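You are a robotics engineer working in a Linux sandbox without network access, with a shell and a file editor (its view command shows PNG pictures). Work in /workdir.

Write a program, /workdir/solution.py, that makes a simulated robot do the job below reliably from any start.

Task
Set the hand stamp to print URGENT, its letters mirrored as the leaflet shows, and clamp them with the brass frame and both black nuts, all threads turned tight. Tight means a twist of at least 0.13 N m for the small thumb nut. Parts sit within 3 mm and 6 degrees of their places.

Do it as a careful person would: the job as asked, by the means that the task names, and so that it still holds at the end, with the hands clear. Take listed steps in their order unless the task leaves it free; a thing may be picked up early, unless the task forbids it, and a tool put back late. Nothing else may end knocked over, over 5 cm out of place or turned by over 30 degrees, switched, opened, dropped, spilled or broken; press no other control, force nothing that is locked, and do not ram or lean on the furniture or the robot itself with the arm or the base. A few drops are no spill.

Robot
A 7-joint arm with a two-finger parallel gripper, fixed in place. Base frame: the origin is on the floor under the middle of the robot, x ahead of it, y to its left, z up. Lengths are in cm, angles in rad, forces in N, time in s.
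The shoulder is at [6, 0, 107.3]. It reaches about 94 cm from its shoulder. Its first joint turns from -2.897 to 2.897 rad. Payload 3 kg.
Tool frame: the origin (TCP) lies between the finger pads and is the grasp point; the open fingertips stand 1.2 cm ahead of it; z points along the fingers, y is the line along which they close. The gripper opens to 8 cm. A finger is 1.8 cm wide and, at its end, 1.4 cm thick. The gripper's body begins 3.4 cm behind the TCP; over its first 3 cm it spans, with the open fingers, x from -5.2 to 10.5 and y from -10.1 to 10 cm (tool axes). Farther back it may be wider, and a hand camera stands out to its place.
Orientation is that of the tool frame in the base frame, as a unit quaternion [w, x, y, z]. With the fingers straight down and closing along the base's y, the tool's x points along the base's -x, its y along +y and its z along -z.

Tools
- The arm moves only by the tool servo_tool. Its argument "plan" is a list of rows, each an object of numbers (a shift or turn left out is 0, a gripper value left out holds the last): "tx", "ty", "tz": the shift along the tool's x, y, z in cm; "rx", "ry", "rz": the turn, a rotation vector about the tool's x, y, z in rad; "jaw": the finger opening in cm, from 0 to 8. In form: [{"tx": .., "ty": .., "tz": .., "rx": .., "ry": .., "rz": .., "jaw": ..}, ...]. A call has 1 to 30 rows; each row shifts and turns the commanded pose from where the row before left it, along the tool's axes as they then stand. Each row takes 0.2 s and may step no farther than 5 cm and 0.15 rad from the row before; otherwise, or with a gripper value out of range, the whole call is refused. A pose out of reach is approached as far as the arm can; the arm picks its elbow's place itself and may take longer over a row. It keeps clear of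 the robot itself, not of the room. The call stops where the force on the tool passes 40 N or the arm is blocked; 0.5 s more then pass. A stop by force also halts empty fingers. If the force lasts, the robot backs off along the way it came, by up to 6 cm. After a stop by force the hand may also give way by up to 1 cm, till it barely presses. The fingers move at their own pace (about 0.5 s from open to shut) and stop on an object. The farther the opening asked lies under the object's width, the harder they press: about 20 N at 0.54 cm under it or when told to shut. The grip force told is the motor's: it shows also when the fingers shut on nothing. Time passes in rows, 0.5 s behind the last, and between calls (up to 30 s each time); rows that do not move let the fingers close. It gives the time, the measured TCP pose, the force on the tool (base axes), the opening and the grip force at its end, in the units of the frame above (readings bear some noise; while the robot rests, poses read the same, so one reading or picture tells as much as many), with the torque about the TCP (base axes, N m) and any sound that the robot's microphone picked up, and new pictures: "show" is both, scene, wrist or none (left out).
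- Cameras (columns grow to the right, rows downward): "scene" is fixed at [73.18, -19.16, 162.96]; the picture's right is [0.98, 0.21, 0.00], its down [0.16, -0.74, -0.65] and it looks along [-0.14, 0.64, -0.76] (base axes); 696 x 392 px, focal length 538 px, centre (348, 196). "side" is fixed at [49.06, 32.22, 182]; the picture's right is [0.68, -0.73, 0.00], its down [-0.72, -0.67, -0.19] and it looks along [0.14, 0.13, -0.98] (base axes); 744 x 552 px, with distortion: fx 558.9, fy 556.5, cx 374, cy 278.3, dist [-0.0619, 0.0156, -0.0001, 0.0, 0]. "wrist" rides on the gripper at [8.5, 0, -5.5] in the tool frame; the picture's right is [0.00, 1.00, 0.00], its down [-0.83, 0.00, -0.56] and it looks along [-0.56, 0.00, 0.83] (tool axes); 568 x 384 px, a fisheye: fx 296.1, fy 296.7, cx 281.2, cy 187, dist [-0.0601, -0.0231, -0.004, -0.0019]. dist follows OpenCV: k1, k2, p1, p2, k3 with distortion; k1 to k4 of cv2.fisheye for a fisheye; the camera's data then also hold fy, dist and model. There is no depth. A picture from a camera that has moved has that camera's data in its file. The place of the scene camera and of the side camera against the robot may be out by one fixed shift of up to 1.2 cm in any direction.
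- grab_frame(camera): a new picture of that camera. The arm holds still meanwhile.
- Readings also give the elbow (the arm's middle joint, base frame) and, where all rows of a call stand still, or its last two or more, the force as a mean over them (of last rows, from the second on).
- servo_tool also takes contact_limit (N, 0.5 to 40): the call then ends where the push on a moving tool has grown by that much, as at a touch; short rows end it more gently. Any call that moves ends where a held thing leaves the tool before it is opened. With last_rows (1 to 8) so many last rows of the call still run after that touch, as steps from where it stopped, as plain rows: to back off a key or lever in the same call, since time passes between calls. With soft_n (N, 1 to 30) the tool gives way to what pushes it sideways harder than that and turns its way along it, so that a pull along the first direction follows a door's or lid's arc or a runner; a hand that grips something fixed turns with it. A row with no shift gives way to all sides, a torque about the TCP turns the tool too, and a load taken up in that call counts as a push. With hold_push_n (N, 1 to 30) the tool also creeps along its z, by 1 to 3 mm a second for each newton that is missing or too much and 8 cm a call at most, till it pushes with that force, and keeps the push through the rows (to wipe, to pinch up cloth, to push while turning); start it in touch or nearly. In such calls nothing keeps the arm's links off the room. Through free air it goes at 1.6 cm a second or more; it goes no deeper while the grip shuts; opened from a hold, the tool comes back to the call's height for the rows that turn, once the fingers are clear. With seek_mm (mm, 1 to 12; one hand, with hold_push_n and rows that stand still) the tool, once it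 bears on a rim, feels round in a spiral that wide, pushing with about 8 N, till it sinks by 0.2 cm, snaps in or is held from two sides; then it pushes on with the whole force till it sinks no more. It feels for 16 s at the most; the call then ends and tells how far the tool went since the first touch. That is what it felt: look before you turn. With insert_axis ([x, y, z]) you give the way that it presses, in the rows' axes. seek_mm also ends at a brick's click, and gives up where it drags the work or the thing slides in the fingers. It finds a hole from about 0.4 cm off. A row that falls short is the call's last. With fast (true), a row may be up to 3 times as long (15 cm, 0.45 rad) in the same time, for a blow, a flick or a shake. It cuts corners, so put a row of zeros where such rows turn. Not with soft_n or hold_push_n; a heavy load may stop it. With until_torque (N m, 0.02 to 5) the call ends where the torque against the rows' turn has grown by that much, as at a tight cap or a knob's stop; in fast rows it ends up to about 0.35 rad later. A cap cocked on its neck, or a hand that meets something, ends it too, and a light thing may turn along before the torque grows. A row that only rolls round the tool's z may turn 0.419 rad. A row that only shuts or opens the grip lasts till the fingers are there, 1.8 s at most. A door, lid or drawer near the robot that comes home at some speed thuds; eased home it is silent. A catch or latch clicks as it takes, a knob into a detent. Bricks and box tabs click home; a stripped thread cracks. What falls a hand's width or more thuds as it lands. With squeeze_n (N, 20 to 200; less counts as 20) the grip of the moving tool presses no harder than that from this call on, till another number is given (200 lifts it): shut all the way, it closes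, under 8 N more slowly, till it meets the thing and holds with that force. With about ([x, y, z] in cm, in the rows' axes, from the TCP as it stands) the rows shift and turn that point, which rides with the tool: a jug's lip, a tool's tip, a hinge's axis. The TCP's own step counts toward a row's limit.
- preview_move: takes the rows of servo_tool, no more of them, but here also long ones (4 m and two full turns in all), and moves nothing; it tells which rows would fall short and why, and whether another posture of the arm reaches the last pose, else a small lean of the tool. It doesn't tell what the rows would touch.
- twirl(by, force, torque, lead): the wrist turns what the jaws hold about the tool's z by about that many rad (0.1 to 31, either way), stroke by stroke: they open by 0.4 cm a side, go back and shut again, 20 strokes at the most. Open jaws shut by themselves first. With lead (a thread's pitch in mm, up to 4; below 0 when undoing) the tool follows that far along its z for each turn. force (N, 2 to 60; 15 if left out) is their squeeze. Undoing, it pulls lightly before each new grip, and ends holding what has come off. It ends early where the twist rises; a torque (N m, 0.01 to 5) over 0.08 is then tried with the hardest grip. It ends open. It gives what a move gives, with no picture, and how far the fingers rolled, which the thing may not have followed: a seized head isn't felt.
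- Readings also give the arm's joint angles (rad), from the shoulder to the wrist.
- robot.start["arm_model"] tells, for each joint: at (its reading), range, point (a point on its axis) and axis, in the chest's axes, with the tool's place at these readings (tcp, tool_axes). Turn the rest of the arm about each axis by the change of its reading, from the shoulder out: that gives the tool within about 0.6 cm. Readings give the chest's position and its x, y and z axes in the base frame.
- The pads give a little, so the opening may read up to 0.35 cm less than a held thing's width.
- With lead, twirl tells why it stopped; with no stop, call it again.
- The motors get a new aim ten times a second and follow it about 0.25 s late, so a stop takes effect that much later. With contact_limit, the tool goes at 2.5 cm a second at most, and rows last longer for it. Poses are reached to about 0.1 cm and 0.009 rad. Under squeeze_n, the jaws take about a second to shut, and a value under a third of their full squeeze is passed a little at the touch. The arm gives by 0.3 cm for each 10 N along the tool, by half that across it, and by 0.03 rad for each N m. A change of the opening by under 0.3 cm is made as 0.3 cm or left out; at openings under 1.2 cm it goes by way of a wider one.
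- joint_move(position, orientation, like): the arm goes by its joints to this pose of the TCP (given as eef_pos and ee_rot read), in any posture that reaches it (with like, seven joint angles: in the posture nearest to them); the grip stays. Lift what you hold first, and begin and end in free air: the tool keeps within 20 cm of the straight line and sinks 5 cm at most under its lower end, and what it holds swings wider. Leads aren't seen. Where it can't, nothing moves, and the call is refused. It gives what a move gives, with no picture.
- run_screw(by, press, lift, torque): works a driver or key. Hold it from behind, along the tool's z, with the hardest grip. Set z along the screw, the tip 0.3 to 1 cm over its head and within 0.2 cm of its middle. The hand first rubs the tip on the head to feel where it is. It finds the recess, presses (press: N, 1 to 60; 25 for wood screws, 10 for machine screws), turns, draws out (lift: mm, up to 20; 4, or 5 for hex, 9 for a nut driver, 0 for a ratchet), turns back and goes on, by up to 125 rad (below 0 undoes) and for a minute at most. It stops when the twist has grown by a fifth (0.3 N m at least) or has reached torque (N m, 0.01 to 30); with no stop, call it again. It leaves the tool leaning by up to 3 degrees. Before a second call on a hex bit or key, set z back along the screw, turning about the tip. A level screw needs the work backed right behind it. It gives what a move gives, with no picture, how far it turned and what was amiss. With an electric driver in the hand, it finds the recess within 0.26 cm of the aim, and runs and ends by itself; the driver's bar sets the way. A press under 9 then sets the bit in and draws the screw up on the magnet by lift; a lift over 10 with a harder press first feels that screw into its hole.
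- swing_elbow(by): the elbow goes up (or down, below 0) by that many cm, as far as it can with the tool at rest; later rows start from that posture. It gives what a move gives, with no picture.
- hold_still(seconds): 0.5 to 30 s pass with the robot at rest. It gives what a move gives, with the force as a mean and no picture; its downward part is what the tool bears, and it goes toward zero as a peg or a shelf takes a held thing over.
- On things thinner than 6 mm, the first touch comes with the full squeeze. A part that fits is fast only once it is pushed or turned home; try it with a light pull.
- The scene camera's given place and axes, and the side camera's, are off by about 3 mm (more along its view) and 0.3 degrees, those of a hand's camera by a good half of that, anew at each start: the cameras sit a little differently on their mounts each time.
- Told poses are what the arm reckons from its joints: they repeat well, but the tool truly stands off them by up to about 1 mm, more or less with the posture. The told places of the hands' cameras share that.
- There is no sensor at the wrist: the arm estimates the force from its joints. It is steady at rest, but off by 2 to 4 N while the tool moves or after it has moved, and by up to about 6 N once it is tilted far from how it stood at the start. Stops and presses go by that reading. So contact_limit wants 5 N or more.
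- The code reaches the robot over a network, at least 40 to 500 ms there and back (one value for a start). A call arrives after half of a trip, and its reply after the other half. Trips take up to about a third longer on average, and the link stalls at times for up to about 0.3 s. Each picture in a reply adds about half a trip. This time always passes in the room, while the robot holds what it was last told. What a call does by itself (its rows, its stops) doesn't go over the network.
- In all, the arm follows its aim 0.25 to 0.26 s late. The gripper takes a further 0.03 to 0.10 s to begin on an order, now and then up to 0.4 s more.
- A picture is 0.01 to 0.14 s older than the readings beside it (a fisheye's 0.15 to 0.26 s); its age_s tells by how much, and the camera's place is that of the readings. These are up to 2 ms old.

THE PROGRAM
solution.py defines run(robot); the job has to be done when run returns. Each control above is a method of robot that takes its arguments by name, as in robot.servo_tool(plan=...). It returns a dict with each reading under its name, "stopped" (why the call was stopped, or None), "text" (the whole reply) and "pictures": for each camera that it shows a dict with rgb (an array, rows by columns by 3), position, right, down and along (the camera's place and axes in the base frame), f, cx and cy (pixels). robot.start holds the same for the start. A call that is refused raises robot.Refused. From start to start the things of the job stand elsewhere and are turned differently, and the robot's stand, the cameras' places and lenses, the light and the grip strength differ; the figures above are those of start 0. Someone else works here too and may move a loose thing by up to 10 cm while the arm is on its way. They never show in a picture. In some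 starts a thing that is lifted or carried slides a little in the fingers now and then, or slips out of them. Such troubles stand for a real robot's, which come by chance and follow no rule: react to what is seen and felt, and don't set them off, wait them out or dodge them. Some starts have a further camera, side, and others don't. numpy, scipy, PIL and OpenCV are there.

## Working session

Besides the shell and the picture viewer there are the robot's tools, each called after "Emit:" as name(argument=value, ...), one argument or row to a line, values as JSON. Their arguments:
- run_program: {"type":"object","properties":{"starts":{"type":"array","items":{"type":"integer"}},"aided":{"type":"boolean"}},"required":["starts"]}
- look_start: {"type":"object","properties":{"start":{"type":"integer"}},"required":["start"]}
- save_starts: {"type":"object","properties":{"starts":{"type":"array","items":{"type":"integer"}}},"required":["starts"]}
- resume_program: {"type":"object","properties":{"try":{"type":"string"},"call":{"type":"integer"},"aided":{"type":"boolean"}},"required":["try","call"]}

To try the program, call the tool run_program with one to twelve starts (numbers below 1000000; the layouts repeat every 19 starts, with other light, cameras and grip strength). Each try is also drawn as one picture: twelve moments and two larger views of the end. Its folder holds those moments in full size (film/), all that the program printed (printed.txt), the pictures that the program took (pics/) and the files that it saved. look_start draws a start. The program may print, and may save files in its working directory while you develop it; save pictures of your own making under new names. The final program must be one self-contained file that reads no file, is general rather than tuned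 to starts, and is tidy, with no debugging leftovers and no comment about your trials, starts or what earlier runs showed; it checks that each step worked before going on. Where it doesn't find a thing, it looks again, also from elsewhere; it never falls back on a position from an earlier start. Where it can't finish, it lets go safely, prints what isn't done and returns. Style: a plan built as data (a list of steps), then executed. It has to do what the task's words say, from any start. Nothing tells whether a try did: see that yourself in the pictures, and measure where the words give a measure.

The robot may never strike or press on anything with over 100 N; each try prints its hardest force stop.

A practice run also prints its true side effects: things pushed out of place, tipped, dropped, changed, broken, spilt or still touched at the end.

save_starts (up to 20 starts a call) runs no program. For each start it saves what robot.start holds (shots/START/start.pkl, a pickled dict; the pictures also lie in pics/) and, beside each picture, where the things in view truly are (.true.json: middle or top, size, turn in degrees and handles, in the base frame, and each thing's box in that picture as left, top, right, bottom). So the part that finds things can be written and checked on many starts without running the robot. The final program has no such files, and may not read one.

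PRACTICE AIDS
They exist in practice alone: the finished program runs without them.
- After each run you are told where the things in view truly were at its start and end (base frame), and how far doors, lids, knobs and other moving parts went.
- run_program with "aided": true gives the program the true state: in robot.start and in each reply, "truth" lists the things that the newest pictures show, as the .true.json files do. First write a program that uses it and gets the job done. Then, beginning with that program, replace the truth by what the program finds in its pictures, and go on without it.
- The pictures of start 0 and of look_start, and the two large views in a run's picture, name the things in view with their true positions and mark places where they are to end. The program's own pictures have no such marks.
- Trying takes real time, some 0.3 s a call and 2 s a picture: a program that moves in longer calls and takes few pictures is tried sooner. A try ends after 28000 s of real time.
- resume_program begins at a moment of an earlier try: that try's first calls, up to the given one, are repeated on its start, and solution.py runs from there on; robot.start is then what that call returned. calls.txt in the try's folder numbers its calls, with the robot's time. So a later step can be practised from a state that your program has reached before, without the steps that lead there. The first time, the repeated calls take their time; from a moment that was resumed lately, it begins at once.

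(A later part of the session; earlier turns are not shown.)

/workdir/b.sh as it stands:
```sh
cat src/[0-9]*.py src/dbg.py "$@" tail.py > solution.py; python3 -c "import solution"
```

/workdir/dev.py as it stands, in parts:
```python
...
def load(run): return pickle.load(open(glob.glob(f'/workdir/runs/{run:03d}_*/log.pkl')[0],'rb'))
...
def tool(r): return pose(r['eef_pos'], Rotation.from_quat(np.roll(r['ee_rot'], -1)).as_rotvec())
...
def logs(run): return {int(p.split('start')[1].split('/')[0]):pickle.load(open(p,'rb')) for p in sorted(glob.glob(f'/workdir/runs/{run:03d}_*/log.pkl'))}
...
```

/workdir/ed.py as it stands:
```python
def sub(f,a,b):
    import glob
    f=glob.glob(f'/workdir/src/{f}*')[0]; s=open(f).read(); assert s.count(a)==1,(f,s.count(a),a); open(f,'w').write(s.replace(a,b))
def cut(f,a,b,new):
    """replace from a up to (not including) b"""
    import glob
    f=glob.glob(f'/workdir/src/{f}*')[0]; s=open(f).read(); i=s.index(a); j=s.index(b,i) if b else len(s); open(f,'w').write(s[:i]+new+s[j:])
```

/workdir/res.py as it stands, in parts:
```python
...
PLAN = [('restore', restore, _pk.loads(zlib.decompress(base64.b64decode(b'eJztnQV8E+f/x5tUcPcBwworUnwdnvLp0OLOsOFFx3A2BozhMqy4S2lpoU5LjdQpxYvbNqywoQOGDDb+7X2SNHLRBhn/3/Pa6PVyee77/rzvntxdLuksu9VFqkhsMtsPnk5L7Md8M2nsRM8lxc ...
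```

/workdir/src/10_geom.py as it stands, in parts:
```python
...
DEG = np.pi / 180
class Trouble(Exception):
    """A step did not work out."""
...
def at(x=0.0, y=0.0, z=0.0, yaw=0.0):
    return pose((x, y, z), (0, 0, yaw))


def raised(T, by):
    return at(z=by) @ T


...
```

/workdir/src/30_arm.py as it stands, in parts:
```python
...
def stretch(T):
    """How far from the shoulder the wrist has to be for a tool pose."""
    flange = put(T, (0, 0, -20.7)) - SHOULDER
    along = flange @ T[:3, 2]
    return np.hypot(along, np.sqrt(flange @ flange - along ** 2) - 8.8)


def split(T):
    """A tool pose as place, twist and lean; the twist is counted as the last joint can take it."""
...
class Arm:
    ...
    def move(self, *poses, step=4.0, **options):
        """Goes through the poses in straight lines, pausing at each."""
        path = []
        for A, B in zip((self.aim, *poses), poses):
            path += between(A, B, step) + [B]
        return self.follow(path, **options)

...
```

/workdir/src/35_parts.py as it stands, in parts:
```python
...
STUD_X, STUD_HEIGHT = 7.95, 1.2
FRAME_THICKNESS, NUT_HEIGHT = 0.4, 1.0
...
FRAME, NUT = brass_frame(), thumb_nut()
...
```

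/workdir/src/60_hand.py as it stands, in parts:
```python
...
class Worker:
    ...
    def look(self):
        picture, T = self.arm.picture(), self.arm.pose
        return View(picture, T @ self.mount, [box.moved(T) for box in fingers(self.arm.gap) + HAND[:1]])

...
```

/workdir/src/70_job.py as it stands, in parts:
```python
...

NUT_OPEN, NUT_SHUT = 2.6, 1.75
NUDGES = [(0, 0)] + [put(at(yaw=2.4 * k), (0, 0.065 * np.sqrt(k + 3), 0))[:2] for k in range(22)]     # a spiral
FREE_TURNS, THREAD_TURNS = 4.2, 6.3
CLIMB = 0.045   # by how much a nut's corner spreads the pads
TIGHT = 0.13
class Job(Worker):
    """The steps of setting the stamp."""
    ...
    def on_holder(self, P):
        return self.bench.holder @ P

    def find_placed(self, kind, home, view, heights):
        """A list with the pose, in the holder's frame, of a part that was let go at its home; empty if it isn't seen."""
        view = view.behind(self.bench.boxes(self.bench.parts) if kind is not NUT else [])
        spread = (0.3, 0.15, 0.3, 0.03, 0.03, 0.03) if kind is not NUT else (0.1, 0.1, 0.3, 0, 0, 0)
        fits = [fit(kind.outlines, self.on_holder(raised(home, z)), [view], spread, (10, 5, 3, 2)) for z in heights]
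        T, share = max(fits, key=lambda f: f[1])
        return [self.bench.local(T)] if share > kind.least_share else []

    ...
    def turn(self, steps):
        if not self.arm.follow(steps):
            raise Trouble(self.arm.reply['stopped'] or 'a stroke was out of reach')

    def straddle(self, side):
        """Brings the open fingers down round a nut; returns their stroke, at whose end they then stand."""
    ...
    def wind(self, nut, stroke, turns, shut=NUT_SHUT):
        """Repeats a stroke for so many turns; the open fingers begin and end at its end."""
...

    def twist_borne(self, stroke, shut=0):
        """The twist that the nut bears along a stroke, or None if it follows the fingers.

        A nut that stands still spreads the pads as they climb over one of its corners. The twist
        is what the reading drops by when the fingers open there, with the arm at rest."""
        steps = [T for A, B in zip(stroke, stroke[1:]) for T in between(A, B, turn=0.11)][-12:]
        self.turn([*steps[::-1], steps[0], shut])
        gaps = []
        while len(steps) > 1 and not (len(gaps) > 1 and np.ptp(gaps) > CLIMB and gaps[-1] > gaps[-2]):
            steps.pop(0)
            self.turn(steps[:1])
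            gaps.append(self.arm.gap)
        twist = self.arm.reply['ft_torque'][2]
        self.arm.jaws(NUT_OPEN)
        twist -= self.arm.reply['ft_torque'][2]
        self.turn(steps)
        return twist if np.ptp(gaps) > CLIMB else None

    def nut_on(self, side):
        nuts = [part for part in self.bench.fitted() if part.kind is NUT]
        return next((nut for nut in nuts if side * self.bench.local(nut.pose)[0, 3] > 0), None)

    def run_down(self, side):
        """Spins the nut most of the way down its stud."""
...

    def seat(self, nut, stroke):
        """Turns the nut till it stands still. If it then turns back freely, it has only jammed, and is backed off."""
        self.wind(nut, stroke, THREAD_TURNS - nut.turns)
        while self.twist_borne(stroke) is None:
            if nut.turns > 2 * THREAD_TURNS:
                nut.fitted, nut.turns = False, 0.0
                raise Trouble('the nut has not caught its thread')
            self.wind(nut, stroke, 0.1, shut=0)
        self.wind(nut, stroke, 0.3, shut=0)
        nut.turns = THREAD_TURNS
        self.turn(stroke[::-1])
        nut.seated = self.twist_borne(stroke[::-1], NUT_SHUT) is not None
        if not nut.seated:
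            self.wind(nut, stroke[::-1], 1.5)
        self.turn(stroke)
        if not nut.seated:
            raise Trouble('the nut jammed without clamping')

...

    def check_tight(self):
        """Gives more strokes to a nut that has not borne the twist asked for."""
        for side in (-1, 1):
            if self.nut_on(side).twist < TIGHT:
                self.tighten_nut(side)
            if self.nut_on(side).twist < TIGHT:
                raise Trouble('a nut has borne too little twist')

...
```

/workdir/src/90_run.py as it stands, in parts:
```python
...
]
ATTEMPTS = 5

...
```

Emit:
run_program(
  starts=[48,60,93,61],
  aided=true,
)

```text
start 48: the program ran to its end; ended at 1221 s after 502 calls; force stops 0; side effects: none; picture: runs/049_start48/film.png
truly, at the start (base frame, cm): letter u block middle [64.3, 51.6, 75.2], turned 1.0 degrees; letter r block middle [66.3, 30.4, 75.2], turned 49.0 degrees; letter g block middle [71.3, 41.7, 75.2], turned -172.0 degrees; letter e block middle [59.0, 39.8, 75.2], turned -99.0 degrees; letter n block middle [62.5, 35.6, 75.2], turned 172.0 degrees; letter t block middle [55.6, 34.5, 75.2], turned 115.0 degrees; brass frame middle [78.6, 25.0, 75.6], turned -72.0 degrees; small thumb nut middle [68.1, 36.6, 74.5], turned 134.0 degrees; small thumb nut middle [69.7, 17.6, 74.5], turned 29.0 degrees; letter f block middle [55.0, 41.9, 75.2], turned -39.0 degrees
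truly, at the end (base frame, cm): letter u block middle [83.0, 43.6, 82.6], turned -45.0 degrees; letter r block middle [81.7, 44.8, 82.6], turned -45.0 degrees; letter g block middle [80.5, 46.1, 82.6], turned -45.0 degrees; letter e block middle [79.3, 47.3, 82.6], turned -45.0 degrees; letter n block middle [78.0, 48.5, 82.6], turned -45.0 degrees; letter t block middle [76.8, 49.8, 82.6], turned -45.0 degrees; brass frame middle [80.0, 46.5, 82.4], turned -45.0 degrees; small thumb nut middle [74.3, 52.3, 83.1], turned 112.0 degrees; small thumb nut middle [85.6, 41.0, 83.1], turned 7.0 degrees; stamp holder middle [80.0, 46.6, 79.5], turned -45.0 degrees; letter c block middle [64.4, 43.1, 75.2], turned -49.0 degrees; letter f block middle [55.0, 41.9, 75.2], turned -39.0 degrees; stamp leaflet middle [92.3, 63.7, 87.3], turned -56.0 degrees; frame rest middle [78.6, 25.0, 74.7], turned -72.0 degrees; red tape gun middle [47.7, 66.7, 76.9], turned 55.0 degrees; sender label middle [102.9, 24.0, 80.5], turned 45.0 degrees
truly, parts that move: white carton right bottom flap turns from 90 (shut) to 0 (open) degrees: -0 at the start, -0 to -0 on the way, -0 at the end; white carton right wall turns from 90 (shut) to 0 (open) degrees: 2 at the start, 2 to 2 on the way, 2 at the end; white carton back bottom flap turns from 90 (shut) to 0 (open) degrees: 0 at the start, 0 to 0 on the way, 0 at the end; white carton back wall turns from 90 (shut) to 0 (open) degrees: 178 at the start, 178 to 178 on the way, 178 at the end
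The nut stands still in the hardest grip and bears 0.23 N m.
The nut stands still in the hardest grip and bears 0.23 N m.
The stamp is set to URGENT and clamped.
t 1220.5 calls 470 cpu 18

start 60: the program ran to its end; ended at 923 s after 404 calls; force stops 0; side effects: none; picture: runs/049_start60/film.png
truly, at the start (base frame, cm): letter u block middle [41.9, 26.9, 75.2], turned -97.0 degrees; letter r block middle [48.6, 46.9, 75.2], turned -99.0 degrees; letter g block middle [80.9, 29.7, 75.2], turned 158.0 degrees; letter e block middle [54.9, 33.2, 75.2], turned 152.0 degrees; letter n block middle [51.1, 52.4, 75.2], turned 58.0 degrees; letter t block middle [31.9, 36.2, 75.2], turned 139.0 degrees; brass frame middle [64.2, 19.1, 75.6], turned -74.0 degrees; small thumb nut middle [45.9, 34.1, 74.5], turned 104.0 degrees; small thumb nut middle [56.6, 13.8, 74.5], turned 113.0 degrees; letter f block middle [40.9, 34.8, 75.2], turned -39.0 degrees; letter c block middle [50.3, 36.0, 75.2], turned -49.0 degrees; stamp holder middle [65.8, 39.6, 79.5], turned -45.0 degrees; red tape gun middle [33.6, 59.6, 76.9], turned 55.0 degrees
truly, at the end (base frame, cm): letter u block middle [68.9, 36.6, 82.6], turned -45.0 degrees; letter r block middle [67.7, 37.8, 82.6], turned -45.0 degrees; letter g block middle [66.4, 39.1, 82.6], turned -45.0 degrees; letter e block middle [65.2, 40.3, 82.6], turned -45.0 degrees; letter n block middle [64.0, 41.5, 82.6], turned 135.0 degrees; letter t block middle [62.7, 42.8, 82.6], turned -45.0 degrees; brass frame middle [65.9, 39.7, 82.4], turned -45.0 degrees; small thumb nut middle [60.1, 45.3, 83.1], turned 73.0 degrees; small thumb nut middle [71.4, 34.0, 83.1], turned 79.0 degrees; stamp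 holder middle [65.8, 39.7, 79.5], turned -45.0 degrees; letter c block middle [50.3, 36.0, 75.2], turned -49.0 degrees; frame rest middle [64.2, 19.1, 74.7], turned -74.0 degrees; stamp leaflet middle [80.0, 62.7, 87.3], turned -42.0 degrees; letter f block middle [40.9, 34.8, 75.2], turned -39.0 degrees; sender label middle [88.7, 16.9, 80.5], turned 45.0 degrees; green seal middle [92.4, 12.5, 80.6], turned -45.0 degrees
truly, parts that move: white carton right wall turns from 90 (shut) to 0 (open) degrees: 2 at the start, 2 to 2 on the way, 2 at the end; white carton right top flap turns from 90 (shut) to 0 (open) degrees: -0 at the start, -0 to -0 on the way, -0 at the end; white carton right bottom flap turns from 90 (shut) to 0 (open) degrees: -0 at the start, -0 to -0 on the way, -0 at the end
The nut stands still in the hardest grip and bears 0.17 N m.
The nut stands still in the hardest grip and bears 0.21 N m.
The stamp is set to URGENT and clamped.
t 922.5 calls 374 cpu 16

start 93: the program ran to its end; ended at 955 s after 425 calls; force stops 0; side effects: none; picture: runs/049_start93/film.png
truly, at the start (base frame, cm): letter u block middle [53.2, 57.1, 75.2], turned -2.0 degrees; letter r block middle [57.1, 54.3, 75.2], turned -46.0 degrees; letter g block middle [59.9, 34.5, 75.2], turned 89.0 degrees; letter e block middle [75.6, 36.6, 75.2], turned 51.0 degrees; letter n block middle [67.3, 25.3, 75.2], turned -36.0 degrees; letter t block middle [53.9, 38.4, 75.2], turned -32.0 degrees; brass frame middle [73.0, 28.5, 75.6], turned -41.0 degrees; small thumb nut middle [66.4, 45.4, 74.5], turned 90.0 degrees; small thumb nut middle [72.1, 19.9, 74.5], turned -157.0 degrees; letter f block middle [51.5, 45.4, 75.2], turned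 -39.0 degrees
truly, at the end (base frame, cm): letter u block middle [79.4, 47.2, 82.6], turned -45.0 degrees; letter r block middle [78.2, 48.4, 82.6], turned -45.0 degrees; letter g block middle [76.9, 49.7, 82.6], turned -45.0 degrees; letter e block middle [75.7, 50.9, 82.6], turned -45.0 degrees; letter n block middle [74.5, 52.1, 82.6], turned 135.0 degrees; letter t block middle [73.2, 53.4, 82.6], turned -45.0 degrees; brass frame middle [76.4, 50.2, 82.4], turned -45.0 degrees; small thumb nut middle [70.8, 55.9, 83.1], turned 60.0 degrees; small thumb nut middle [82.1, 44.5, 83.1], turned -177.0 degrees; stamp holder middle [76.4, 50.2, 79.5], turned -45.0 degrees; letter c block middle [60.9, 46.6, 75.2], turned -49.0 degrees; stamp leaflet middle [88.7, 59.9, 87.3], turned -50.0 degrees; letter f block middle [51.5, 45.4, 75.2], turned -39.0 degrees; frame rest middle [73.0, 28.5, 74.7], turned -41.0 degrees; red tape gun middle [44.2, 70.2, 76.9], turned 55.0 degrees; sender label middle [99.3, 27.5, 80.5], turned 45.0 degrees
truly, parts that move: white carton right wall turns from 90 (shut) to 0 (open) degrees: 2 at the start, 2 to 2 on the way, 2 at the end; white carton right bottom flap turns from 90 (shut) to 0 (open) degrees: -0 at the start, -0 to -0 on the way, -0 at the end
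The nut stands still in the hardest grip and bears 0.31 N m.
The nut stands still in the hardest grip and bears 0.30 N m.
The stamp is set to URGENT and clamped.
t 954.5 calls 394 cpu 15

start 61: the program ran to its end; ended at 901 s after 428 calls; force stops 1, the hardest at 40 N; side effects: none; picture: runs/049_start61/film.png
truly, at the start (base frame, cm): letter u block middle [44.3, 59.7, 75.2], turned 130.0 degrees; letter r block middle [56.8, 49.9, 75.2], turned -55.0 degrees; letter g block middle [37.0, 60.2, 75.2], turned 153.0 degrees; letter e block middle [48.9, 42.1, 75.2], turned -60.0 degrees; letter n block middle [45.4, 34.8, 75.2], turned 31.0 degrees; letter t block middle [44.8, 44.9, 75.2], turned -155.0 degrees; brass frame middle [61.7, 37.8, 75.6], turned -62.0 degrees; small thumb nut middle [59.2, 26.0, 74.5], turned 142.0 degrees; small thumb nut middle [66.3, 24.5, 74.5], turned -70.0 degrees; letter f block middle [40.9, 48.9, 75.2], turned -39.0 degrees; letter c block middle [50.3, 50.1, 75.2], turned -49.0 degrees; frame rest middle [61.7, 37.8, 74.7], turned -62.0 degrees
truly, at the end (base frame, cm): letter u block middle [68.8, 50.6, 82.6], turned -45.0 degrees; letter r block middle [67.5, 51.9, 82.6], turned -45.0 degrees; letter g block middle [66.3, 53.2, 82.6], turned -45.0 degrees; letter e block middle [65.1, 54.4, 82.6], turned -45.0 degrees; letter n block middle [63.9, 55.7, 82.6], turned 135.0 degrees; letter t block middle [62.6, 57.0, 82.6], turned -45.0 degrees; brass frame middle [65.8, 53.7, 82.4], turned -46.0 degrees; small thumb nut middle [60.2, 59.4, 83.1], turned 104.0 degrees; small thumb nut middle [71.4, 48.0, 83.1], turned -84.0 degrees; stamp holder middle [65.8, 53.7, 79.5], turned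 -45.0 degrees; letter c block middle [50.3, 50.1, 75.2], turned -49.0 degrees; frame rest middle [61.7, 37.8, 74.7], turned -62.0 degrees; letter f block middle [40.9, 48.9, 75.2], turned -39.0 degrees; stamp leaflet middle [74.8, 74.3, 87.3], turned -46.0 degrees; red tape gun middle [33.6, 73.7, 76.9], turned 55.0 degrees; sender label middle [88.7, 31.0, 80.5], turned 45.0 degrees
truly, parts that move: white carton right wall turns from 90 (shut) to 0 (open) degrees: 2 at the start, 2 to 2 on the way, 2 at the end; white carton right bottom flap turns from 90 (shut) to 0 (open) degrees: -0 at the start, -0 to -0 on the way, -0 at the end
tighten the left nut: stopped in row 25: the force on the tool passed its limit at 40 N (the readings are from after the stop); the commanded pose is now the measured one
The nut stands still in the hardest grip and bears 0.26 N m.
The nut stands still in the hardest grip and bears 0.30 N m.
The stamp is set to URGENT and clamped.
t 901.0 calls 400 cpu 12
```

```bash
cd /workdir && python3 chk.py 49
```

```text
== 48 (L10) t=1220 grip=20.7
    17 set the letter U shift U
    69 set the letter G shift G
    right lean 45 past 22.0 z 83.1;    left lean 45 past 23.0 z 83.1;
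     [('t', 0.22), ('U', -0.11), ('t', 0.23), ('t', 0.26), ('t', 0.2), ('t', None), ('t', None), ('t', 0.43), ('U', -0.18), ('t', 0.21), ('t', 0.19), ('t', 0.29)]
    refit shares 0.26 0.71
== 60 (L3) t=922 grip=20.7
    44 set the letter G shift G
    right lean 0 past 33.0 z 83.1;    left lean 0 past 32.0 z 83.1;
     [('t', 0.2), ('U', -0.19), ('t', 0.17), ('t', 0.22), ('t', 0.11), ('t', 0.23), ('U', -0.17), ('t', 0.22), ('t', 0.19), ('t', 0.23)]
    refit shares 0.95 0.59
== 61 (L4) t=901 grip=32.1
    212 tighten the left nut stop stopped in row 25: the force on the tool passed its limit at 40 N (the
    212 tighten the left nut TROUBLE stopped in row 25: the force on the tool passed its limit at 40 N (the
    right lean 45 past 36.0 z 83.1;    left lean 45 past 39.0 z 83.1;
     [('t', 0.3), ('U', -0.17), ('t', None), ('t', None), ('t', 0.29), ('t', 0.17), ('t', 0.32), ('t', 0.19), ('U', -0.26), ('t', 0.31), ('t', 0.31), ('t', 0.29)]
    refit shares 0.9 0.66
== 93 (L17) t=954 grip=26.9
    12 set the letter U shift U
    78 set the letter E shift E
    right lean 45 past 34.0 z 83.1;    left lean 45 past 30.0 z 83.1;
     [('t', 0.27), ('U', -0.11), ('t', 0.26), ('t', 0.33), ('t', 0.35), ('t', 0.08), ('U', -0.2), ('t', 0.29), ('t', 0.32), ('t', 0.3)]
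    refit shares 0.99 0.45
```

```bash
cd /workdir && python3 ev.py 49 61 twist UNDO stop TROUBLE follow_frame | cut -c1-220; python3 ev.py 49 48 twist UNDO stop TROUBLE follow_frame | cut -c1-220; cat ev.py
```

```text
== 049_start61
# set on the left nut
145 237 follow_frame [-0.08 -0.0 0.0 0.0 0.0 0.57] 0.69
# run the left nut down
152 248 follow_frame [0.01 -0.04 0.0 0.0 0.0 -0.14] 0.79
# tighten the left nut
175 369 follow_frame [0.05 -0.01 0.0 0.0 0.0 -0.32] 0.83
196 441 twist 0.3 [2.04 2.0 2.0 2.0 2.04 2.04 2.04 2.07] 30.6
210 469 UNDO -0.17 [2.11 2.11 2.11 2.07 2.07 2.04 2.04 2.04 2.07] 19.3
212 478 stop stopped in row 25: the force on the tool passed its limit at 40 N (the [59.48 59.37 85.03] [-1.4 -2.3 2.9] 0.06
212 478 TROUBLE stopped in row 25: the force on the tool passed its limit at 40 N (the readings 
215 482 follow_frame [0.08 0.07 0.0 0.0 0.0 -0.7] 0.81
232 505 twist None [2.07 2.07 2.07 2.04 2.04 2.04 2.04 2.04 2.07 2.07 2.07 2.07] 30.9
247 526 twist None [2.07 2.07 2.07 2.07 2.04 2.04 2.04 2.04 2.07 2.07 2.07 2.07] 31.1
258 544 twist 0.29 [2.07 2.07 2.07 2.07 2.04 2.04 2.0 2.04] 30.9
269 562 twist 0.17 [2.07 2.07 2.07 2.07 2.04 2.04 2.0 2.04] 30.6
281 581 twist 0.32 [2.07 2.07 2.07 2.07 2.04 2.04 2.0 2.0 2.04] 31.2
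# set on the right nut
291 599 follow_frame [0.01 0.01 0.0 0.0 0.0 -0.21] 0.69
# run the right nut down
301 613 follow_frame [0.01 0.05 0.0 0.0 0.0 0.11] 0.66
# tighten the right nut
324 734 follow_frame [0.02 -0.06 0.0 0.0 0.0 0.05] 0.77
346 807 twist 0.19 [2.04 2.04 2.0 2.0 2.0 2.04 2.04 2.04 2.07] 30.6
359 835 UNDO -0.26 [2.11 2.11 2.11 2.07 2.04 2.04 2.04 2.07] 17.3
371 857 twist 0.31 [2.07 2.07 2.07 2.04 2.04 2.04 2.0 2.04] 30.7
382 875 twist 0.31 [2.07 2.07 2.07 2.07 2.04 2.04 2.0 2.04] 31.3
394 895 twist 0.29 [2.07 2.07 2.07 2.07 2.04 2.04 2.0 2.0 2.04] 31.3
== 049_start48
# set on the left nut
179 381 follow_frame [-0.06 -0.01 0.0 0.0 0.0 0.65] 0.74
# run the left nut down
189 397 follow_frame [0.04 0.02 0.0 0.0 0.0 0.07] 0.77
# tighten the left nut
216 548 follow_frame [0.15 -0.11 0.0 0.0 0.0 -0.78] 0.82
239 637 twist 0.22 [2.11 2.11 2.09 2.07 2.05 2.03 2.03 2.05] 20.0
255 670 UNDO -0.11 [2.05 2.09 2.11 2.11 2.11 2.09 2.07 2.05 2.05 2.05 2.07] 19.0
267 694 twist 0.23 [2.11 2.11 2.11 2.09 2.05 2.03 2.03 2.05] 19.8
279 716 twist 0.26 [2.09 2.11 2.11 2.09 2.05 2.03 2.03 2.03 2.05] 19.6
291 738 twist 0.2 [2.09 2.11 2.11 2.09 2.07 2.05 2.03 2.03 2.05] 20.4
# set on the right nut
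301 759 follow_frame [0.04 0.05 0.0 0.0 0.0 0.07] 0.76
# run the right nut down
311 774 follow_frame [-0.01 -0.03 0.0 0.0 0.0 0.05] 0.71
# tighten the right nut
354 968 follow_frame [0.01 -0.01 0.0 0.0 0.0 0.03] 0.86
387 1077 twist None [2.05 2.05 2.05 2.05 2.05 2.05 2.05 2.05 2.05 2.05] 19.9
400 1098 twist None [2.03 2.03 2.03 2.03 2.03 2.03 2.03 2.05 2.05 2.07] 19.8
413 1118 twist 0.43 [2.05 2.09 2.11 2.11 2.11 2.09 2.05 2.03 2.03 2.05] 19.7
424 1152 UNDO -0.18 [2.09 2.05 2.07 2.09 2.11] 19.7
438 1174 twist 0.21 [2.05 2.07 2.09 2.11 2.11 2.09 2.07 2.03 2.03 2.03] 20.1
451 1194 twist 0.19 [2.05 2.07 2.09 2.11 2.11 2.11 2.09 2.05 2.05 2.05] 19.7
464 1213 twist 0.29 [2.05 2.07 2.09 2.11 2.11 2.11 2.09 2.05 2.03 2.03] 19.7
import pickle,glob,sys
run=int(sys.argv[1]); st=sys.argv[2] if len(sys.argv)>2 else '*'; pat=sys.argv[3:]
for p in sorted(glob.glob(f'/workdir/runs/{run:03d}_start{st}/ev.pkl')):
    print('==',p.split('/')[-2]); last=None
    for i,t,tag,*a in pickle.load(open(p,'rb')):
        if pat and not any(q in tag or q==a[0] for q in pat): continue
        if tag!=last: print('#',tag); last=tag
        print(i,round(t),*[str(x).replace(', ',' ') for x in a if not hasattr(x,'shape') or not x.shape])
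```

```bash
cd /workdir && cat > /tmp/g.py <<'EOF'
import pickle,glob,numpy as np
seen={}
for p in sorted(glob.glob('runs/0[2-4]*_start*/log.pkl')):
    s=int(p.split('start')[1].split('/')[0])
    L=pickle.load(open(p,'rb'))
    g=np.unique([r['finger_gap'] for _,r in L if 1.9<r['finger_gap']<2.2])
    if len(g)>len(seen.get(s,[[]])[0]): seen[s]=(g,max(r['grasp_force'] for _,r in L))
for s in seen: print(s,*seen[s])
EOF
python3 /tmp/g.py
```

```text
38 [1.96 1.99 2.03 2.06 2.1 ] 37.8
45 [1.93 2.03] 39.6
44 [1.91 1.94 2.09] 22.9
48 [2.02 2.03 2.05 2.07 2.09 2.11 2.12] 20.6
18 [2.03 2.04 2.05 2.06 2.08 2.09 2.1  2.11 2.12 2.14] 43.4
22 [2.01 2.05 2.08 2.11] 38.7
24 [1.92 2.05] 38.5
27 [2.06 2.1 ] 43.8
31 [1.91 2.03 2.09] 40.3
57 [1.98 2.   2.02 2.05 2.08] 37.7
61 [1.92 2.   2.04 2.07 2.11] 32.1
64 [1.92 2.05 2.08 2.11 2.17] 31.0
67 [1.98 2.01 2.04 2.07] 37.8
63 [2.02 2.03 2.04 2.06 2.07 2.09 2.1 ] 36.6
74 [1.99 2.   2.02 2.03 2.04 2.05 2.06 2.08] 44.9
58 [2.05 2.08 2.11 2.15] 22.8
59 [1.91 2.03 2.06 2.09 2.12] 34.9
60 [1.94 2.05 2.09 2.12] 20.9
62 [2.02 2.04 2.06 2.08 2.1 ] 42.9
65 [2.06 2.09 2.12] 22.9
66 [2.04 2.06 2.07 2.09 2.1  2.11 2.13] 22.8
68 [2.03 2.05 2.07 2.11] 33.8
69 [2.02 2.05 2.06 2.08 2.1  2.11] 26.7
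71 [1.91 2.02 2.05 2.07 2.09 2.12] 25.9
72 [2.05 2.07 2.09 2.11] 25.7
73 [2.02 2.05 2.08] 43.8
75 [2.06 2.07 2.08 2.1  2.11 2.13] 22.7
89 [2.02 2.04 2.06 2.09 2.11] 31.8
76 [2.01 2.05 2.09 2.13] 34.6
77 [2.05 2.06 2.07 2.08 2.09 2.1  2.11 2.12] 25.9
86 [2.   2.01 2.02 2.04 2.05 2.06 2.07 2.08 2.1 ] 36.7
90 [2.01 2.04 2.07 2.1 ] 42.7
93 [1.92 2.01 2.03 2.05 2.07 2.09 2.11] 26.9
```

```bash
cd /workdir && cat > /tmp/g.py <<'EOF'
import pickle,glob,numpy as np
rows=[]
for p in sorted(glob.glob('runs/03[3-9]*_start*/log.pkl')+glob.glob('runs/04[0189]*_start*/log.pkl')):
    L=pickle.load(open(p,'rb')); E=pickle.load(open(p.replace('log','ev'),'rb'))
    for e in E:
        if e[3] in('twist','UNDO'):
            i=e[0]; tw=L[i-2][1]['ft_torque'][2]-L[i-1][1]['ft_torque'][2]
            g=e[5]; g=[x for x in g if x<2.3]
            n=len(g)
            tq=[L[k][1]['ft_torque'][2] for k in range(i-2-n+1,i-1)]
            rows.append((round(float(np.ptp(g)),2),p[5:16],e[3],e[4],round(tw,2),round(float(np.ptp(tq)),2),e[6]))
for r in sorted(rows):
    if r[0]<0.055: print(*r)
import collections
print(collections.Counter((r[2],r[0]) for r in rows))
print('twists standing',np.percentile([r[4] for r in rows if r[0]>0.045 and r[2]=='twist'],[0,2,5,10,50,90,100]))
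EOF
python3 /tmp/g.py
```

```text
0.0 048_start76 UNDO None -0.02 0.19 19.6
0.0 048_start76 UNDO None 0.02 0.17 18.1
0.0 048_start76 UNDO None 0.02 0.21 34.0
0.0 048_start76 UNDO None 0.04 0.23 19.2
0.0 049_start48 twist None 0.01 0.31 19.9
0.03 049_start61 twist None 0.13 0.32 31.1
0.03 049_start61 twist None 0.14 0.36 30.9
0.04 049_start48 twist None 0.06 0.41 19.8
0.05 037_start75 twist 0.05 0.05 0.36 21.7
0.05 037_start75 twist 0.12 0.12 0.32 22.1
0.05 037_start75 twist 0.17 0.17 0.34 22.2
0.05 037_start89 twist 0.4 0.4 0.39 31.0
0.05 040_start86 twist 0.23 0.23 0.49 36.1
Counter({('twist', 0.07): 65, ('twist', 0.06): 61, ('twist', 0.08): 31, ('twist', 0.1): 6, ('twist', 0.09): 5, ('twist', 0.05): 5, ('UNDO', 0.0): 4, ('UNDO', 0.08): 4, ('UNDO', 0.06): 4, ('UNDO', 0.07): 4, ('twist', 0.03): 2, ('twist', 0.0): 1, ('twist', 0.04): 1})
twists standing [-0.38 -0.22 -0.17 -0.08  0.19  0.35  0.66]
```

```bash
cd /workdir && cat > /tmp/e1.py <<'EOF'
from ed import *
sub('70', "        return twist if np.ptp(gaps) > CLIMB else None\n", "        return twist if np.ptp(gaps) > (CLIMB if abs(twist) < 0.1 else CLIMB / 2) else None\n")
sub('70', "def twist_borne(self, stroke, shut=0):", "def twist_borne(self, stroke, shut):")
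cut('70', "    def seat(self, nut, stroke):", "    def check_tight(self):", '''    def stands_high(self, side):
        """Lifts the fingers off a nut and looks whether it is still up on its stud."""
        self.move(raised(self.arm.aim, 2), step=0.9)
        found = self.find_placed(NUT, at(side * STUD_X, 0, FRAME_THICKNESS), self.look(), (0, 0.4))
        return any(P[2, 3] > FRAME_THICKNESS + 0.3 for P in found)

    def seat(self, side, stroke):
        """Turns the nut till it stands still; if it then turns back freely, it has only jammed and is backed off."""
        nut = self.nut_on(side)
        self.wind(nut, stroke, THREAD_TURNS - nut.turns)
        while self.twist_borne(stroke, NUT_SHUT) is None:
            if nut.turns > 2 * THREAD_TURNS:
                nut.fitted, nut.turns = not self.stands_high(side), 0.0
                raise Trouble('the nut turns on without getting tight')
            self.wind(nut, stroke, 0.1)
        self.wind(nut, stroke, 0.3, HARDEST)
        nut.turns = THREAD_TURNS
        self.turn(stroke[::-1])
        nut.seated = self.twist_borne(stroke[::-1], NUT_SHUT) is not None
        if not nut.seated:
            self.wind(nut, stroke[::-1], 1.6)
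        self.turn(stroke)
        if not nut.seated:
            raise Trouble('the nut jammed without clamping')

    def tighten_nut(self, side):
        """Turns the nut home and then, in the hardest grip, tight."""
        self.run_down(side)
        nut = self.nut_on(side)
        stroke = self.straddle(side)
        if not nut.seated:
            self.seat(side, stroke)
        for _ in range(8):
            self.wind(nut, stroke, 0.1, HARDEST)
            if (twist := self.twist_borne(stroke, HARDEST)) is not None:
                nut.twists += (twist,)
            if len(nut.twists) >= 3 and nut.twist > TIGHT:
                break
        print(f'The nut stands still in the hardest grip and bears {nut.twist:.2f} N m.')
        if self.stands_high(side):
            nut.seated, nut.twists = False, ()
            raise Trouble('the nut stands too high')
        nut.pose = self.on_holder(at(side * STUD_X, 0, FRAME_THICKNESS))

''')
sub('70', "NUT_OPEN, NUT_SHUT = 2.6, 1.75", "NUT_OPEN, NUT_SHUT, HARDEST = 2.6, 1.75, 0     # finger openings")
sub('90', "ATTEMPTS = 5", "ATTEMPTS = 6")
EOF
python3 /tmp/e1.py && cat > xh.py <<'EOF'

def prep(self):
    self.nut_on(1).turns = THREAD_TURNS
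PLAN += [('prep', prep), ('tighten the right nut', Job.tighten_nut, 1)]
EOF
sh b.sh res.py xh.py
```

```text
(no output)
```

Emit:
resume_program(
  try="040_start76",
  call=382,
  aided=true,
)

```text
start 76: the program ran to its end; ended at 1396 s after 208 calls; force stops 1, the hardest at 43 N; side effects: none; picture: runs/050_start76/film.png
truly, at the start (base frame, cm): letter u block middle [65.1, 45.1, 75.2], turned 155.0 degrees; letter r block middle [45.9, 49.6, 75.2], turned 140.0 degrees; letter g block middle [55.5, 48.9, 75.2], turned 40.0 degrees; letter e block middle [63.8, 28.1, 75.2], turned 162.0 degrees; letter n block middle [59.7, 36.6, 75.2], turned 71.0 degrees; letter t block middle [67.2, 35.5, 75.2], turned -169.0 degrees; brass frame middle [79.7, 33.0, 75.6], turned -50.0 degrees; small thumb nut middle [72.3, 43.6, 74.5], turned 110.0 degrees; small thumb nut middle [68.0, 26.3, 74.5], turned 72.0 degrees; letter f block middle [51.5, 45.4, 75.2], turned -39.0 degrees
truly, at the end (base frame, cm): letter u block middle [79.4, 47.1, 82.6], turned -45.0 degrees; letter r block middle [78.2, 48.4, 82.6], turned -45.0 degrees; letter g block middle [76.9, 49.6, 82.6], turned -45.0 degrees; letter e block middle [75.7, 50.9, 82.6], turned -45.0 degrees; letter n block middle [74.5, 52.1, 82.6], turned 135.0 degrees; letter t block middle [73.2, 53.4, 82.6], turned -45.0 degrees; brass frame middle [76.3, 50.2, 82.4], turned -45.0 degrees; small thumb nut middle [82.1, 44.5, 83.1], turned 70.0 degrees; small thumb nut middle [70.8, 55.9, 83.1], turned 38.0 degrees; stamp holder middle [76.4, 50.2, 79.5], turned -45.0 degrees; frame rest middle [79.7, 33.0, 74.7], turned -50.0 degrees; sender label middle [99.3,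 27.5, 80.5], turned 45.0 degrees; letter c block middle [60.9, 46.6, 75.2], turned -49.0 degrees; stamp leaflet middle [90.9, 71.1, 87.3], turned -53.0 degrees; green seal middle [103.0, 23.1, 80.6], turned -45.0 degrees; sticker feeder middle [105.3, 25.4, 77.2], turned -45.0 degrees
tighten the right nut: stopped in row 1: the held thing left the tool; the commanded pose is now the measured one
tighten the right nut: the nut jammed without clamping
tighten the right nut: stopped in row 10: the force on the tool passed its limit at 43 N (the readings are from after the stop); the commanded pose is now the measured one
The nut stands still in the hardest grip and bears 0.29 N m.
The stamp is set to URGENT and clamped.
t 1395.8 calls 205 cpu 3
```

```bash
cd /workdir && python3 ev.py 50 76 twist UNDO stop TROUBLE follow_frame | cut -c1-220
```

```text
== 050_start76
# tighten the right nut
2 975 follow_frame [0.05 -0.01 0.0 0.0 0.0 -0.01] 0.52
14 992 stop stopped in row 1: the held thing left the tool; the commanded pose is  [81.61 44.6 84.8] [1.3 -0.1 0.6] -0.07
14 992 TROUBLE stopped in row 1: the held thing left the tool; the commanded pose is now the me
18 999 follow_frame [0.1 0.03 0.0 0.0 0.0 0.24] 0.64
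34 1021 twist 0.22 [2.05 2.09 2.09 2.09 2.09 2.09 2.05 2.05 2.05 2.05 2.05 2.09] 20.7
51 1054 UNDO None [2.05 2.05 2.05 2.05 2.05 2.05 2.05 2.05 2.05 2.05 2.05 2.05] 19.1
62 1115 TROUBLE the nut jammed without clamping
65 1119 follow_frame [-0.04 -0.06 0.0 0.0 0.0 0.07] 0.69
69 1131 stop stopped in row 10: the force on the tool passed its limit at 43 N (the [82.52 45.04 85.16] [0.4 0.7 0.0] -0.2
69 1131 TROUBLE stopped in row 10: the force on the tool passed its limit at 43 N (the readings 
72 1137 follow_frame [0.03 -0.02 0.0 0.0 0.0 0.13] 0.61
98 1216 twist None [2.05 2.05 2.05 2.05 2.05 2.05 2.09 2.09 2.09 2.09 2.09 2.05] 19.9
113 1240 twist None [2.09 2.09 2.05 2.05 2.05 2.05 2.05 2.09 2.09 2.09 2.09 2.09] 19.9
128 1265 twist None [2.13 2.09 2.09 2.05 2.05 2.05 2.05 2.09 2.09 2.09 2.09 2.09] 19.1
139 1287 twist 0.18 [2.13 2.09 2.09 2.05 2.05 2.01 2.01 2.05] 21.3
155 1318 UNDO -0.19 [2.05 2.05 2.09 2.09 2.09 2.09 2.05 2.05 2.05 2.01 2.05] 18.9
171 1344 twist 0.24 [2.01 2.05 2.09 2.09 2.09 2.05 2.01 2.01 2.01 2.01 2.01 2.05] 33.9
186 1368 twist 0.31 [2.01 2.05 2.05 2.09 2.09 2.05 2.05 2.01 2.01 2.01 2.01 2.05] 34.2
201 1392 twist 0.32 [2.01 2.05 2.05 2.09 2.09 2.09 2.05 2.01 2.01 2.01 2.01 2.01] 33.9
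```

```bash
cd /workdir && cat > /tmp/g.py <<'EOF'
from dev import *
for run,s,a,b in((50,76,155,172),(49,61,196,213),(49,48,255,268),(49,48,424,439),(49,93,0,0)):
    L=logs(run)[s]
    if not a:
        E=pickle.load(open(f'runs/{run:03d}_start{s}/ev.pkl','rb')); ii=[e[0] for e in E if e[3]=='twist']; a,b=ii[1],ii[2]
    print(run,s)
    for i in range(a,b):
        r=L[i][1]; T=tool(r); sp=split(T)
        print(i,np.array(r['joint angles']),np.array(r['eef_pos']),round(sp[3]/DEG),round(stretch(T),1),r['elbow'],r['ft_force'],r['finger_gap'])
EOF
python3 /tmp/g.py
```

```text
50 76
155 [ 0.099  1.347  0.703  1.021 -0.634  0.243 -3.384] [ 81.680  44.400  84.420] 230 68.8 [37.49, 8.5, 108.1] [1.2, -1.1, -0.5] 2.62
156 [ 0.761  1.279 -0.372  0.848 -0.471  0.567 -1.881] [ 81.630  44.560  84.450] 170 70.5 [31.59, 20.21, 109.0] [2.4, -0.7, -0.9] 2.62
157 [ 0.761  1.278 -0.372  0.853 -0.466  0.559 -1.887] [ 81.620  44.610  84.430] 170 70.5 [31.6, 20.19, 109.08] [1.7, -0.8, -0.5] 2.58
158 [ 0.354  1.211  0.225  1.054 -0.595  0.122 -2.784] [ 81.650  44.450  84.480] 212 68.4 [35.78, 12.99, 110.9] [1.3, -0.3, -0.1] 2.01
159 [ 0.410  1.197  0.133  1.058 -0.588  0.119 -2.665] [ 81.610  44.450  84.470] 208 68.4 [35.3, 13.9, 111.2] [1.6, -1.0, -0.4] 2.05
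160 [ 0.471  1.189  0.037  1.058 -0.581  0.126 -2.543] [ 81.600  44.470  84.460] 204 68.4 [34.69, 14.99, 111.41] [1.9, -0.7, 0.8] 2.09
161 [ 0.524  1.185 -0.045  1.056 -0.574  0.141 -2.436] [ 81.600  44.480  84.450] 200 68.5 [34.2, 15.91, 111.6] [1.5, 1.1, 0.2] 2.09
162 [ 0.567  1.185 -0.106  1.045 -0.564  0.176 -2.344] [ 81.620  44.500  84.440] 197 68.6 [33.8, 16.71, 111.58] [1.1, -1.9, -0.1] 2.09
163 [ 0.611  1.189 -0.169  1.038 -0.557  0.209 -2.250] [ 81.610  44.510  84.440] 193 68.7 [33.31, 17.39, 111.62] [1.5, -0.7, -0.2] 2.05
164 [ 0.646  1.196 -0.215  1.019 -0.548  0.262 -2.175] [ 81.600  44.560  84.420] 189 68.9 [32.89, 18.11, 111.41] [-0.8, -0.3, 0.0] 2.01
165 [ 0.675  1.203 -0.255  1.004 -0.539  0.305 -2.103] [ 81.590  44.570  84.420] 185 69.1 [32.49, 18.59, 111.19] [0.1, 0.4, -0.3] 2.01
166 [ 0.700  1.211 -0.284  0.983 -0.531  0.358 -2.042] [ 81.580  44.530  84.420] 182 69.3 [32.2, 19.1, 111.01] [2.1, -1.3, -0.6] 2.01
167 [ 0.721  1.225 -0.311  0.955 -0.522  0.415 -1.988] [ 81.550  44.540  84.430] 178 69.6 [32.0, 19.51, 110.61] [0.0, -2.1, 0.8] 2.01
168 [ 0.742  1.246 -0.339  0.913 -0.515  0.480 -1.925] [ 81.580  44.570  84.420] 175 70.0 [31.8, 19.91, 110.01] [0.0, -1.0, -1.2] 2.01
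169 [ 0.750  1.274 -0.353  0.855 -0.497  0.557 -1.878] [ 81.620  44.590  84.430] 171 70.4 [31.7, 20.09, 109.12] [0.9, -3.6, -0.9] 2.05
170 [ 0.752  1.279 -0.354  0.845 -0.496  0.569 -1.869] [ 81.630  44.600  84.420] 170 70.5 [31.7, 20.1, 108.98] [1.6, -0.8, -0.4] 2.55
171 [ 0.752  1.279 -0.354  0.845 -0.496  0.569 -1.869] [ 81.630  44.600  84.420] 170 70.5 [31.7, 20.1, 108.98] [1.7, -0.8, -0.4] 2.55
49 61
196 [ 1.082  1.110 -0.192  1.035 -0.731  1.021 -1.300] [ 59.770  59.360  84.490] 155 68.7 [22.41, 27.4, 114.08] [0.1, -0.1, -0.2] 2.55
197 [ 1.079  1.110 -0.188  1.033 -0.733  1.021 -1.302] [ 59.740  59.360  84.440] 155 68.7 [22.41, 27.4, 114.08] [0.0, 0.8, -0.8] 2.59
198 [ 1.096  1.119 -0.216  1.026 -0.710  1.021 -1.312] [ 59.790  59.380  84.420] 155 68.8 [22.21, 27.61, 113.91] [0.2, 0.7, -0.3] 2.59
199 [ 0.347  1.065  0.480  1.447 -1.136  0.000 -2.613] [ 59.960  59.060  84.450] 240 61.0 [34.01, 14.21, 116.2] [-1.4, -0.5, -0.4] 2.59
200 [ 1.021  0.925 -0.244  1.431 -1.035  0.328 -1.522] [ 59.780  59.250  84.410] 193 62.2 [23.39, 24.61, 119.9] [-0.3, -1.4, -1.0] 2.11
201 [ 1.007  0.922 -0.248  1.443 -1.070  0.260 -1.545] [ 59.760  59.210  84.410] 197 61.8 [23.81, 24.3, 120.0] [-0.9, -1.4, -0.8] 2.11
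202 [ 0.988  0.923 -0.248  1.450 -1.103  0.190 -1.578] [ 59.790  59.200  84.430] 202 61.5 [24.21, 24.0, 120.01] [-0.2, -0.4, -0.6] 2.11
203 [ 0.965  0.925 -0.241  1.450 -1.133  0.122 -1.620] [ 59.800  59.180  84.430] 206 61.3 [24.82, 23.59, 119.89] [-0.3, 0.1, -1.0] 2.07
204 [ 0.935  0.930 -0.229  1.447 -1.157  0.059 -1.670] [ 59.810  59.160  84.430] 211 61.1 [25.4, 23.2, 119.69] [-0.9, -0.9, -1.6] 2.07
205 [ 0.904  0.935 -0.208  1.442 -1.173  0.009 -1.726] [ 59.810  59.130  84.440] 215 61.0 [26.01, 22.7, 119.51] [-1.3, 0.2, -1.1] 2.04
206 [ 0.852  0.942 -0.159  1.435 -1.180 -0.035 -1.812] [ 59.810  59.160  84.440] 219 60.9 [26.99, 22.0, 119.32] [-3.1, 0.4, -0.3] 2.04
207 [ 0.789  0.949 -0.093  1.431 -1.185 -0.066 -1.911] [ 59.830  59.110  84.440] 223 60.8 [28.01, 21.11, 119.01] [-1.2, -0.3, -1.3] 2.04
208 [ 0.698  0.962  0.017  1.428 -1.182 -0.077 -2.053] [ 59.870  59.150  84.410] 227 60.9 [29.38, 19.79, 118.58] [-1.2, -0.2, -0.9] 2.07
209 [ 0.698  0.962  0.017  1.428 -1.183 -0.077 -2.054] [ 59.870  59.150  84.410] 227 60.9 [29.38, 19.79, 118.58] [-1.0, -0.2, -0.8] 2.59
210 [ 0.358  1.059  0.461  1.443 -1.145 -0.012 -2.592] [ 59.930  59.100  84.480] 240 61.0 [33.91, 14.4, 116.3] [-0.4, -0.4, -0.4] 2.59
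211 [ 1.091  1.114 -0.209  1.030 -0.709  1.018 -1.312] [ 59.790  59.360  84.420] 155 68.8 [22.3, 27.49, 114.01] [-0.7, 0.0, -0.6] 2.59
212 [ 1.082  1.094 -0.187  1.042 -0.728  1.030 -1.307] [ 59.480  59.370  85.030] 155 68.6 [22.32, 27.41, 114.6] [-1.4, -2.3, 2.9] 0.0
49 48
255 [ 0.159  1.283  0.691  1.169 -0.810  0.182 -3.173] [ 74.130  51.990  84.460] 235 66.7 [36.89, 10.29, 110.21] [-0.5, 1.0, 1.4] 2.56
256 [ 0.862  1.227 -0.253  0.878 -0.665  0.752 -1.630] [ 74.040  52.220  84.410] 165 70.2 [28.7, 23.27, 110.39] [-0.8, -0.7, -0.1] 2.57
257 [ 0.873  1.229 -0.271  0.881 -0.648  0.747 -1.634] [ 74.010  52.190  84.390] 165 70.2 [28.5, 23.4, 110.4] [-1.7, 0.4, 0.4] 2.63
258 [ 0.588  1.107  0.016  1.178 -0.820  0.115 -2.258] [ 74.020  52.110  84.440] 208 66.5 [32.51, 17.81, 114.09] [-1.7, 0.6, -0.3] 2.11
259 [ 0.637  1.103 -0.047  1.173 -0.815  0.141 -2.161] [ 74.030  52.160  84.440] 204 66.6 [31.93, 18.72, 114.19] [-3.0, 3.6, -0.6] 2.11
260 [ 0.681  1.100 -0.099  1.169 -0.810  0.175 -2.072] [ 74.010  52.160  84.430] 200 66.7 [31.3, 19.39, 114.32] [-4.6, 3.0, 0.3] 2.11
261 [ 0.740  1.101 -0.175  1.169 -0.754  0.202 -2.019] [ 73.990  52.160  84.440] 197 66.8 [30.51, 20.39, 114.42] [-4.4, 2.5, 0.6] 2.09
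262 [ 0.771  1.105 -0.204  1.155 -0.740  0.262 -1.957] [ 73.970  52.210  84.440] 193 67.1 [30.0, 20.98, 114.32] [-4.6, 4.6, 0.0] 2.05
263 [ 0.808  1.110 -0.244  1.143 -0.733  0.312 -1.876] [ 73.920  52.220  84.450] 188 67.3 [29.39, 21.71, 114.2] [-4.3, 3.0, -0.2] 2.03
264 [ 0.827  1.121 -0.257  1.117 -0.716  0.379 -1.834] [ 73.910  52.290  84.460] 185 67.7 [29.11, 22.11, 113.9] [-4.6, 4.2, 0.1] 2.03
265 [ 0.845  1.131 -0.269  1.093 -0.698  0.436 -1.792] [ 73.910  52.280  84.470] 181 68.0 [28.9, 22.4, 113.59] [-6.1, 3.5, 0.7] 2.05
266 [ 0.843  1.131 -0.267  1.091 -0.698  0.438 -1.791] [ 73.910  52.290  84.460] 181 68.0 [28.88, 22.39, 113.51] [-1.6, 0.7, -0.1] 2.65
267 [ 0.885  1.232 -0.298  0.878 -0.614  0.745 -1.644] [ 74.090  52.190  84.490] 165 70.2 [28.4, 23.61, 110.3] [-2.4, 0.2, 1.5] 2.65
49 48
424 [ 0.140  1.381  0.625  0.883 -0.461  0.278 -3.468] [ 85.390  40.770  84.370] 225 70.2 [37.3, 9.31, 106.69] [0.5, -0.3, -0.4] 2.59
425 [ 0.611  1.288 -0.269  0.869 -0.367  0.316 -2.300] [ 85.390  40.800  84.410] 185 70.4 [33.9, 16.88, 108.52] [-0.6, -1.5, 0.4] 2.59
426 [ 0.597  1.286 -0.241  0.862 -0.415  0.328 -2.274] [ 85.370  40.860  84.430] 185 70.4 [33.98, 16.7, 108.51] [-1.0, 0.5, 0.6] 2.57
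427 [ 0.176  1.354  0.541  0.894 -0.469  0.246 -3.339] [ 85.420  40.820  84.450] 222 70.1 [37.1, 9.9, 107.22] [-0.5, -2.0, 0.2] 2.05
428 [ 0.215  1.332  0.456  0.904 -0.473  0.218 -3.213] [ 85.410  40.830  84.440] 218 70.0 [36.91, 10.48, 107.61] [0.7, -0.4, 1.2] 2.07
429 [ 0.264  1.307  0.354  0.913 -0.475  0.194 -3.072] [ 85.380  40.840  84.440] 213 69.9 [36.7, 11.2, 108.02] [0.3, 0.2, 0.3] 2.09
430 [ 0.314  1.290  0.253  0.920 -0.475  0.178 -2.934] [ 85.350  40.870  84.440] 209 69.9 [36.31, 11.99, 108.41] [0.7, -1.6, 0.3] 2.11
431 [ 0.365  1.276  0.155  0.922 -0.471  0.176 -2.803] [ 85.350  40.840  84.440] 205 69.9 [35.99, 12.79, 108.69] [-1.4, -0.5, 0.0] 2.11
432 [ 0.442  1.267  0.026  0.918 -0.394  0.188 -2.717] [ 85.380  40.890  84.440] 202 70.0 [35.4, 14.09, 108.89] [-1.6, -1.4, 0.3] 2.09
433 [ 0.490  1.264 -0.059  0.918 -0.389  0.201 -2.601] [ 85.320  40.900  84.440] 197 70.0 [35.02, 14.89, 109.0] [-4.9, -0.7, 2.3] 2.07
434 [ 0.538  1.267 -0.141  0.908 -0.384  0.234 -2.480] [ 85.310  40.930  84.440] 193 70.1 [34.59, 15.69, 108.89] [-4.0, 0.2, 1.0] 2.03
435 [ 0.579  1.272 -0.213  0.901 -0.382  0.258 -2.377] [ 85.270  40.950  84.450] 189 70.1 [34.21, 16.4, 108.91] [-4.6, 0.7, 0.1] 2.03
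436 [ 0.614  1.285 -0.271  0.878 -0.377  0.305 -2.283] [ 85.290  40.970  84.450] 185 70.3 [33.89, 16.99, 108.59] [-2.9, 2.1, 1.2] 2.03
437 [ 0.613  1.285 -0.271  0.876 -0.377  0.307 -2.285] [ 85.340  40.840  84.440] 185 70.3 [33.89, 16.89, 108.6] [-1.4, 0.8, 0.7] 2.65
438 [ 0.613  1.285 -0.271  0.876 -0.377  0.307 -2.285] [ 85.350  40.840  84.450] 185 70.3 [33.89, 16.89, 108.6] [-1.5, 0.7, 0.7] 2.65
49 93
244 [ 0.932  1.232 -0.253  0.860 -0.667  0.819 -1.585] [ 70.510  55.760  84.530] 165 70.3 [27.0, 24.79, 110.31] [-1.4, 0.2, -1.1] 2.56
245 [ 0.937  1.227 -0.264  0.874 -0.658  0.806 -1.581] [ 70.470  55.690  84.450] 165 70.2 [26.9, 24.88, 110.5] [-1.3, 1.6, -0.2] 2.64
246 [ 0.658  1.086 -0.007  1.208 -0.864  0.101 -2.194] [ 70.460  55.650  84.470] 211 66.0 [31.2, 19.41, 114.71] [-3.7, 1.4, -1.5] 2.03
247 [ 0.703  1.082 -0.063  1.204 -0.859  0.131 -2.105] [ 70.460  55.700  84.470] 207 66.1 [30.58, 20.22, 114.92] [-2.8, 2.3, -1.9] 2.01
248 [ 0.754  1.079 -0.120  1.201 -0.855  0.176 -2.009] [ 70.420  55.710  84.490] 203 66.2 [29.81, 21.0, 115.02] [-3.7, 0.7, -1.9] 2.01
249 [ 0.789  1.079 -0.155  1.194 -0.845  0.222 -1.937] [ 70.410  55.730  84.490] 199 66.4 [29.31, 21.6, 115.0] [-3.1, 4.0, -0.8] 2.03
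250 [ 0.822  1.084 -0.187  1.178 -0.831  0.283 -1.866] [ 70.420  55.760  84.480] 195 66.6 [28.7, 22.19, 114.9] [-2.4, 3.5, -0.3] 2.07
251 [ 0.826  1.084 -0.192  1.180 -0.831  0.284 -1.855] [ 70.450  55.660  84.420] 194 66.6 [28.7, 22.19, 114.9] [-0.1, 0.5, -0.7] 2.56
```

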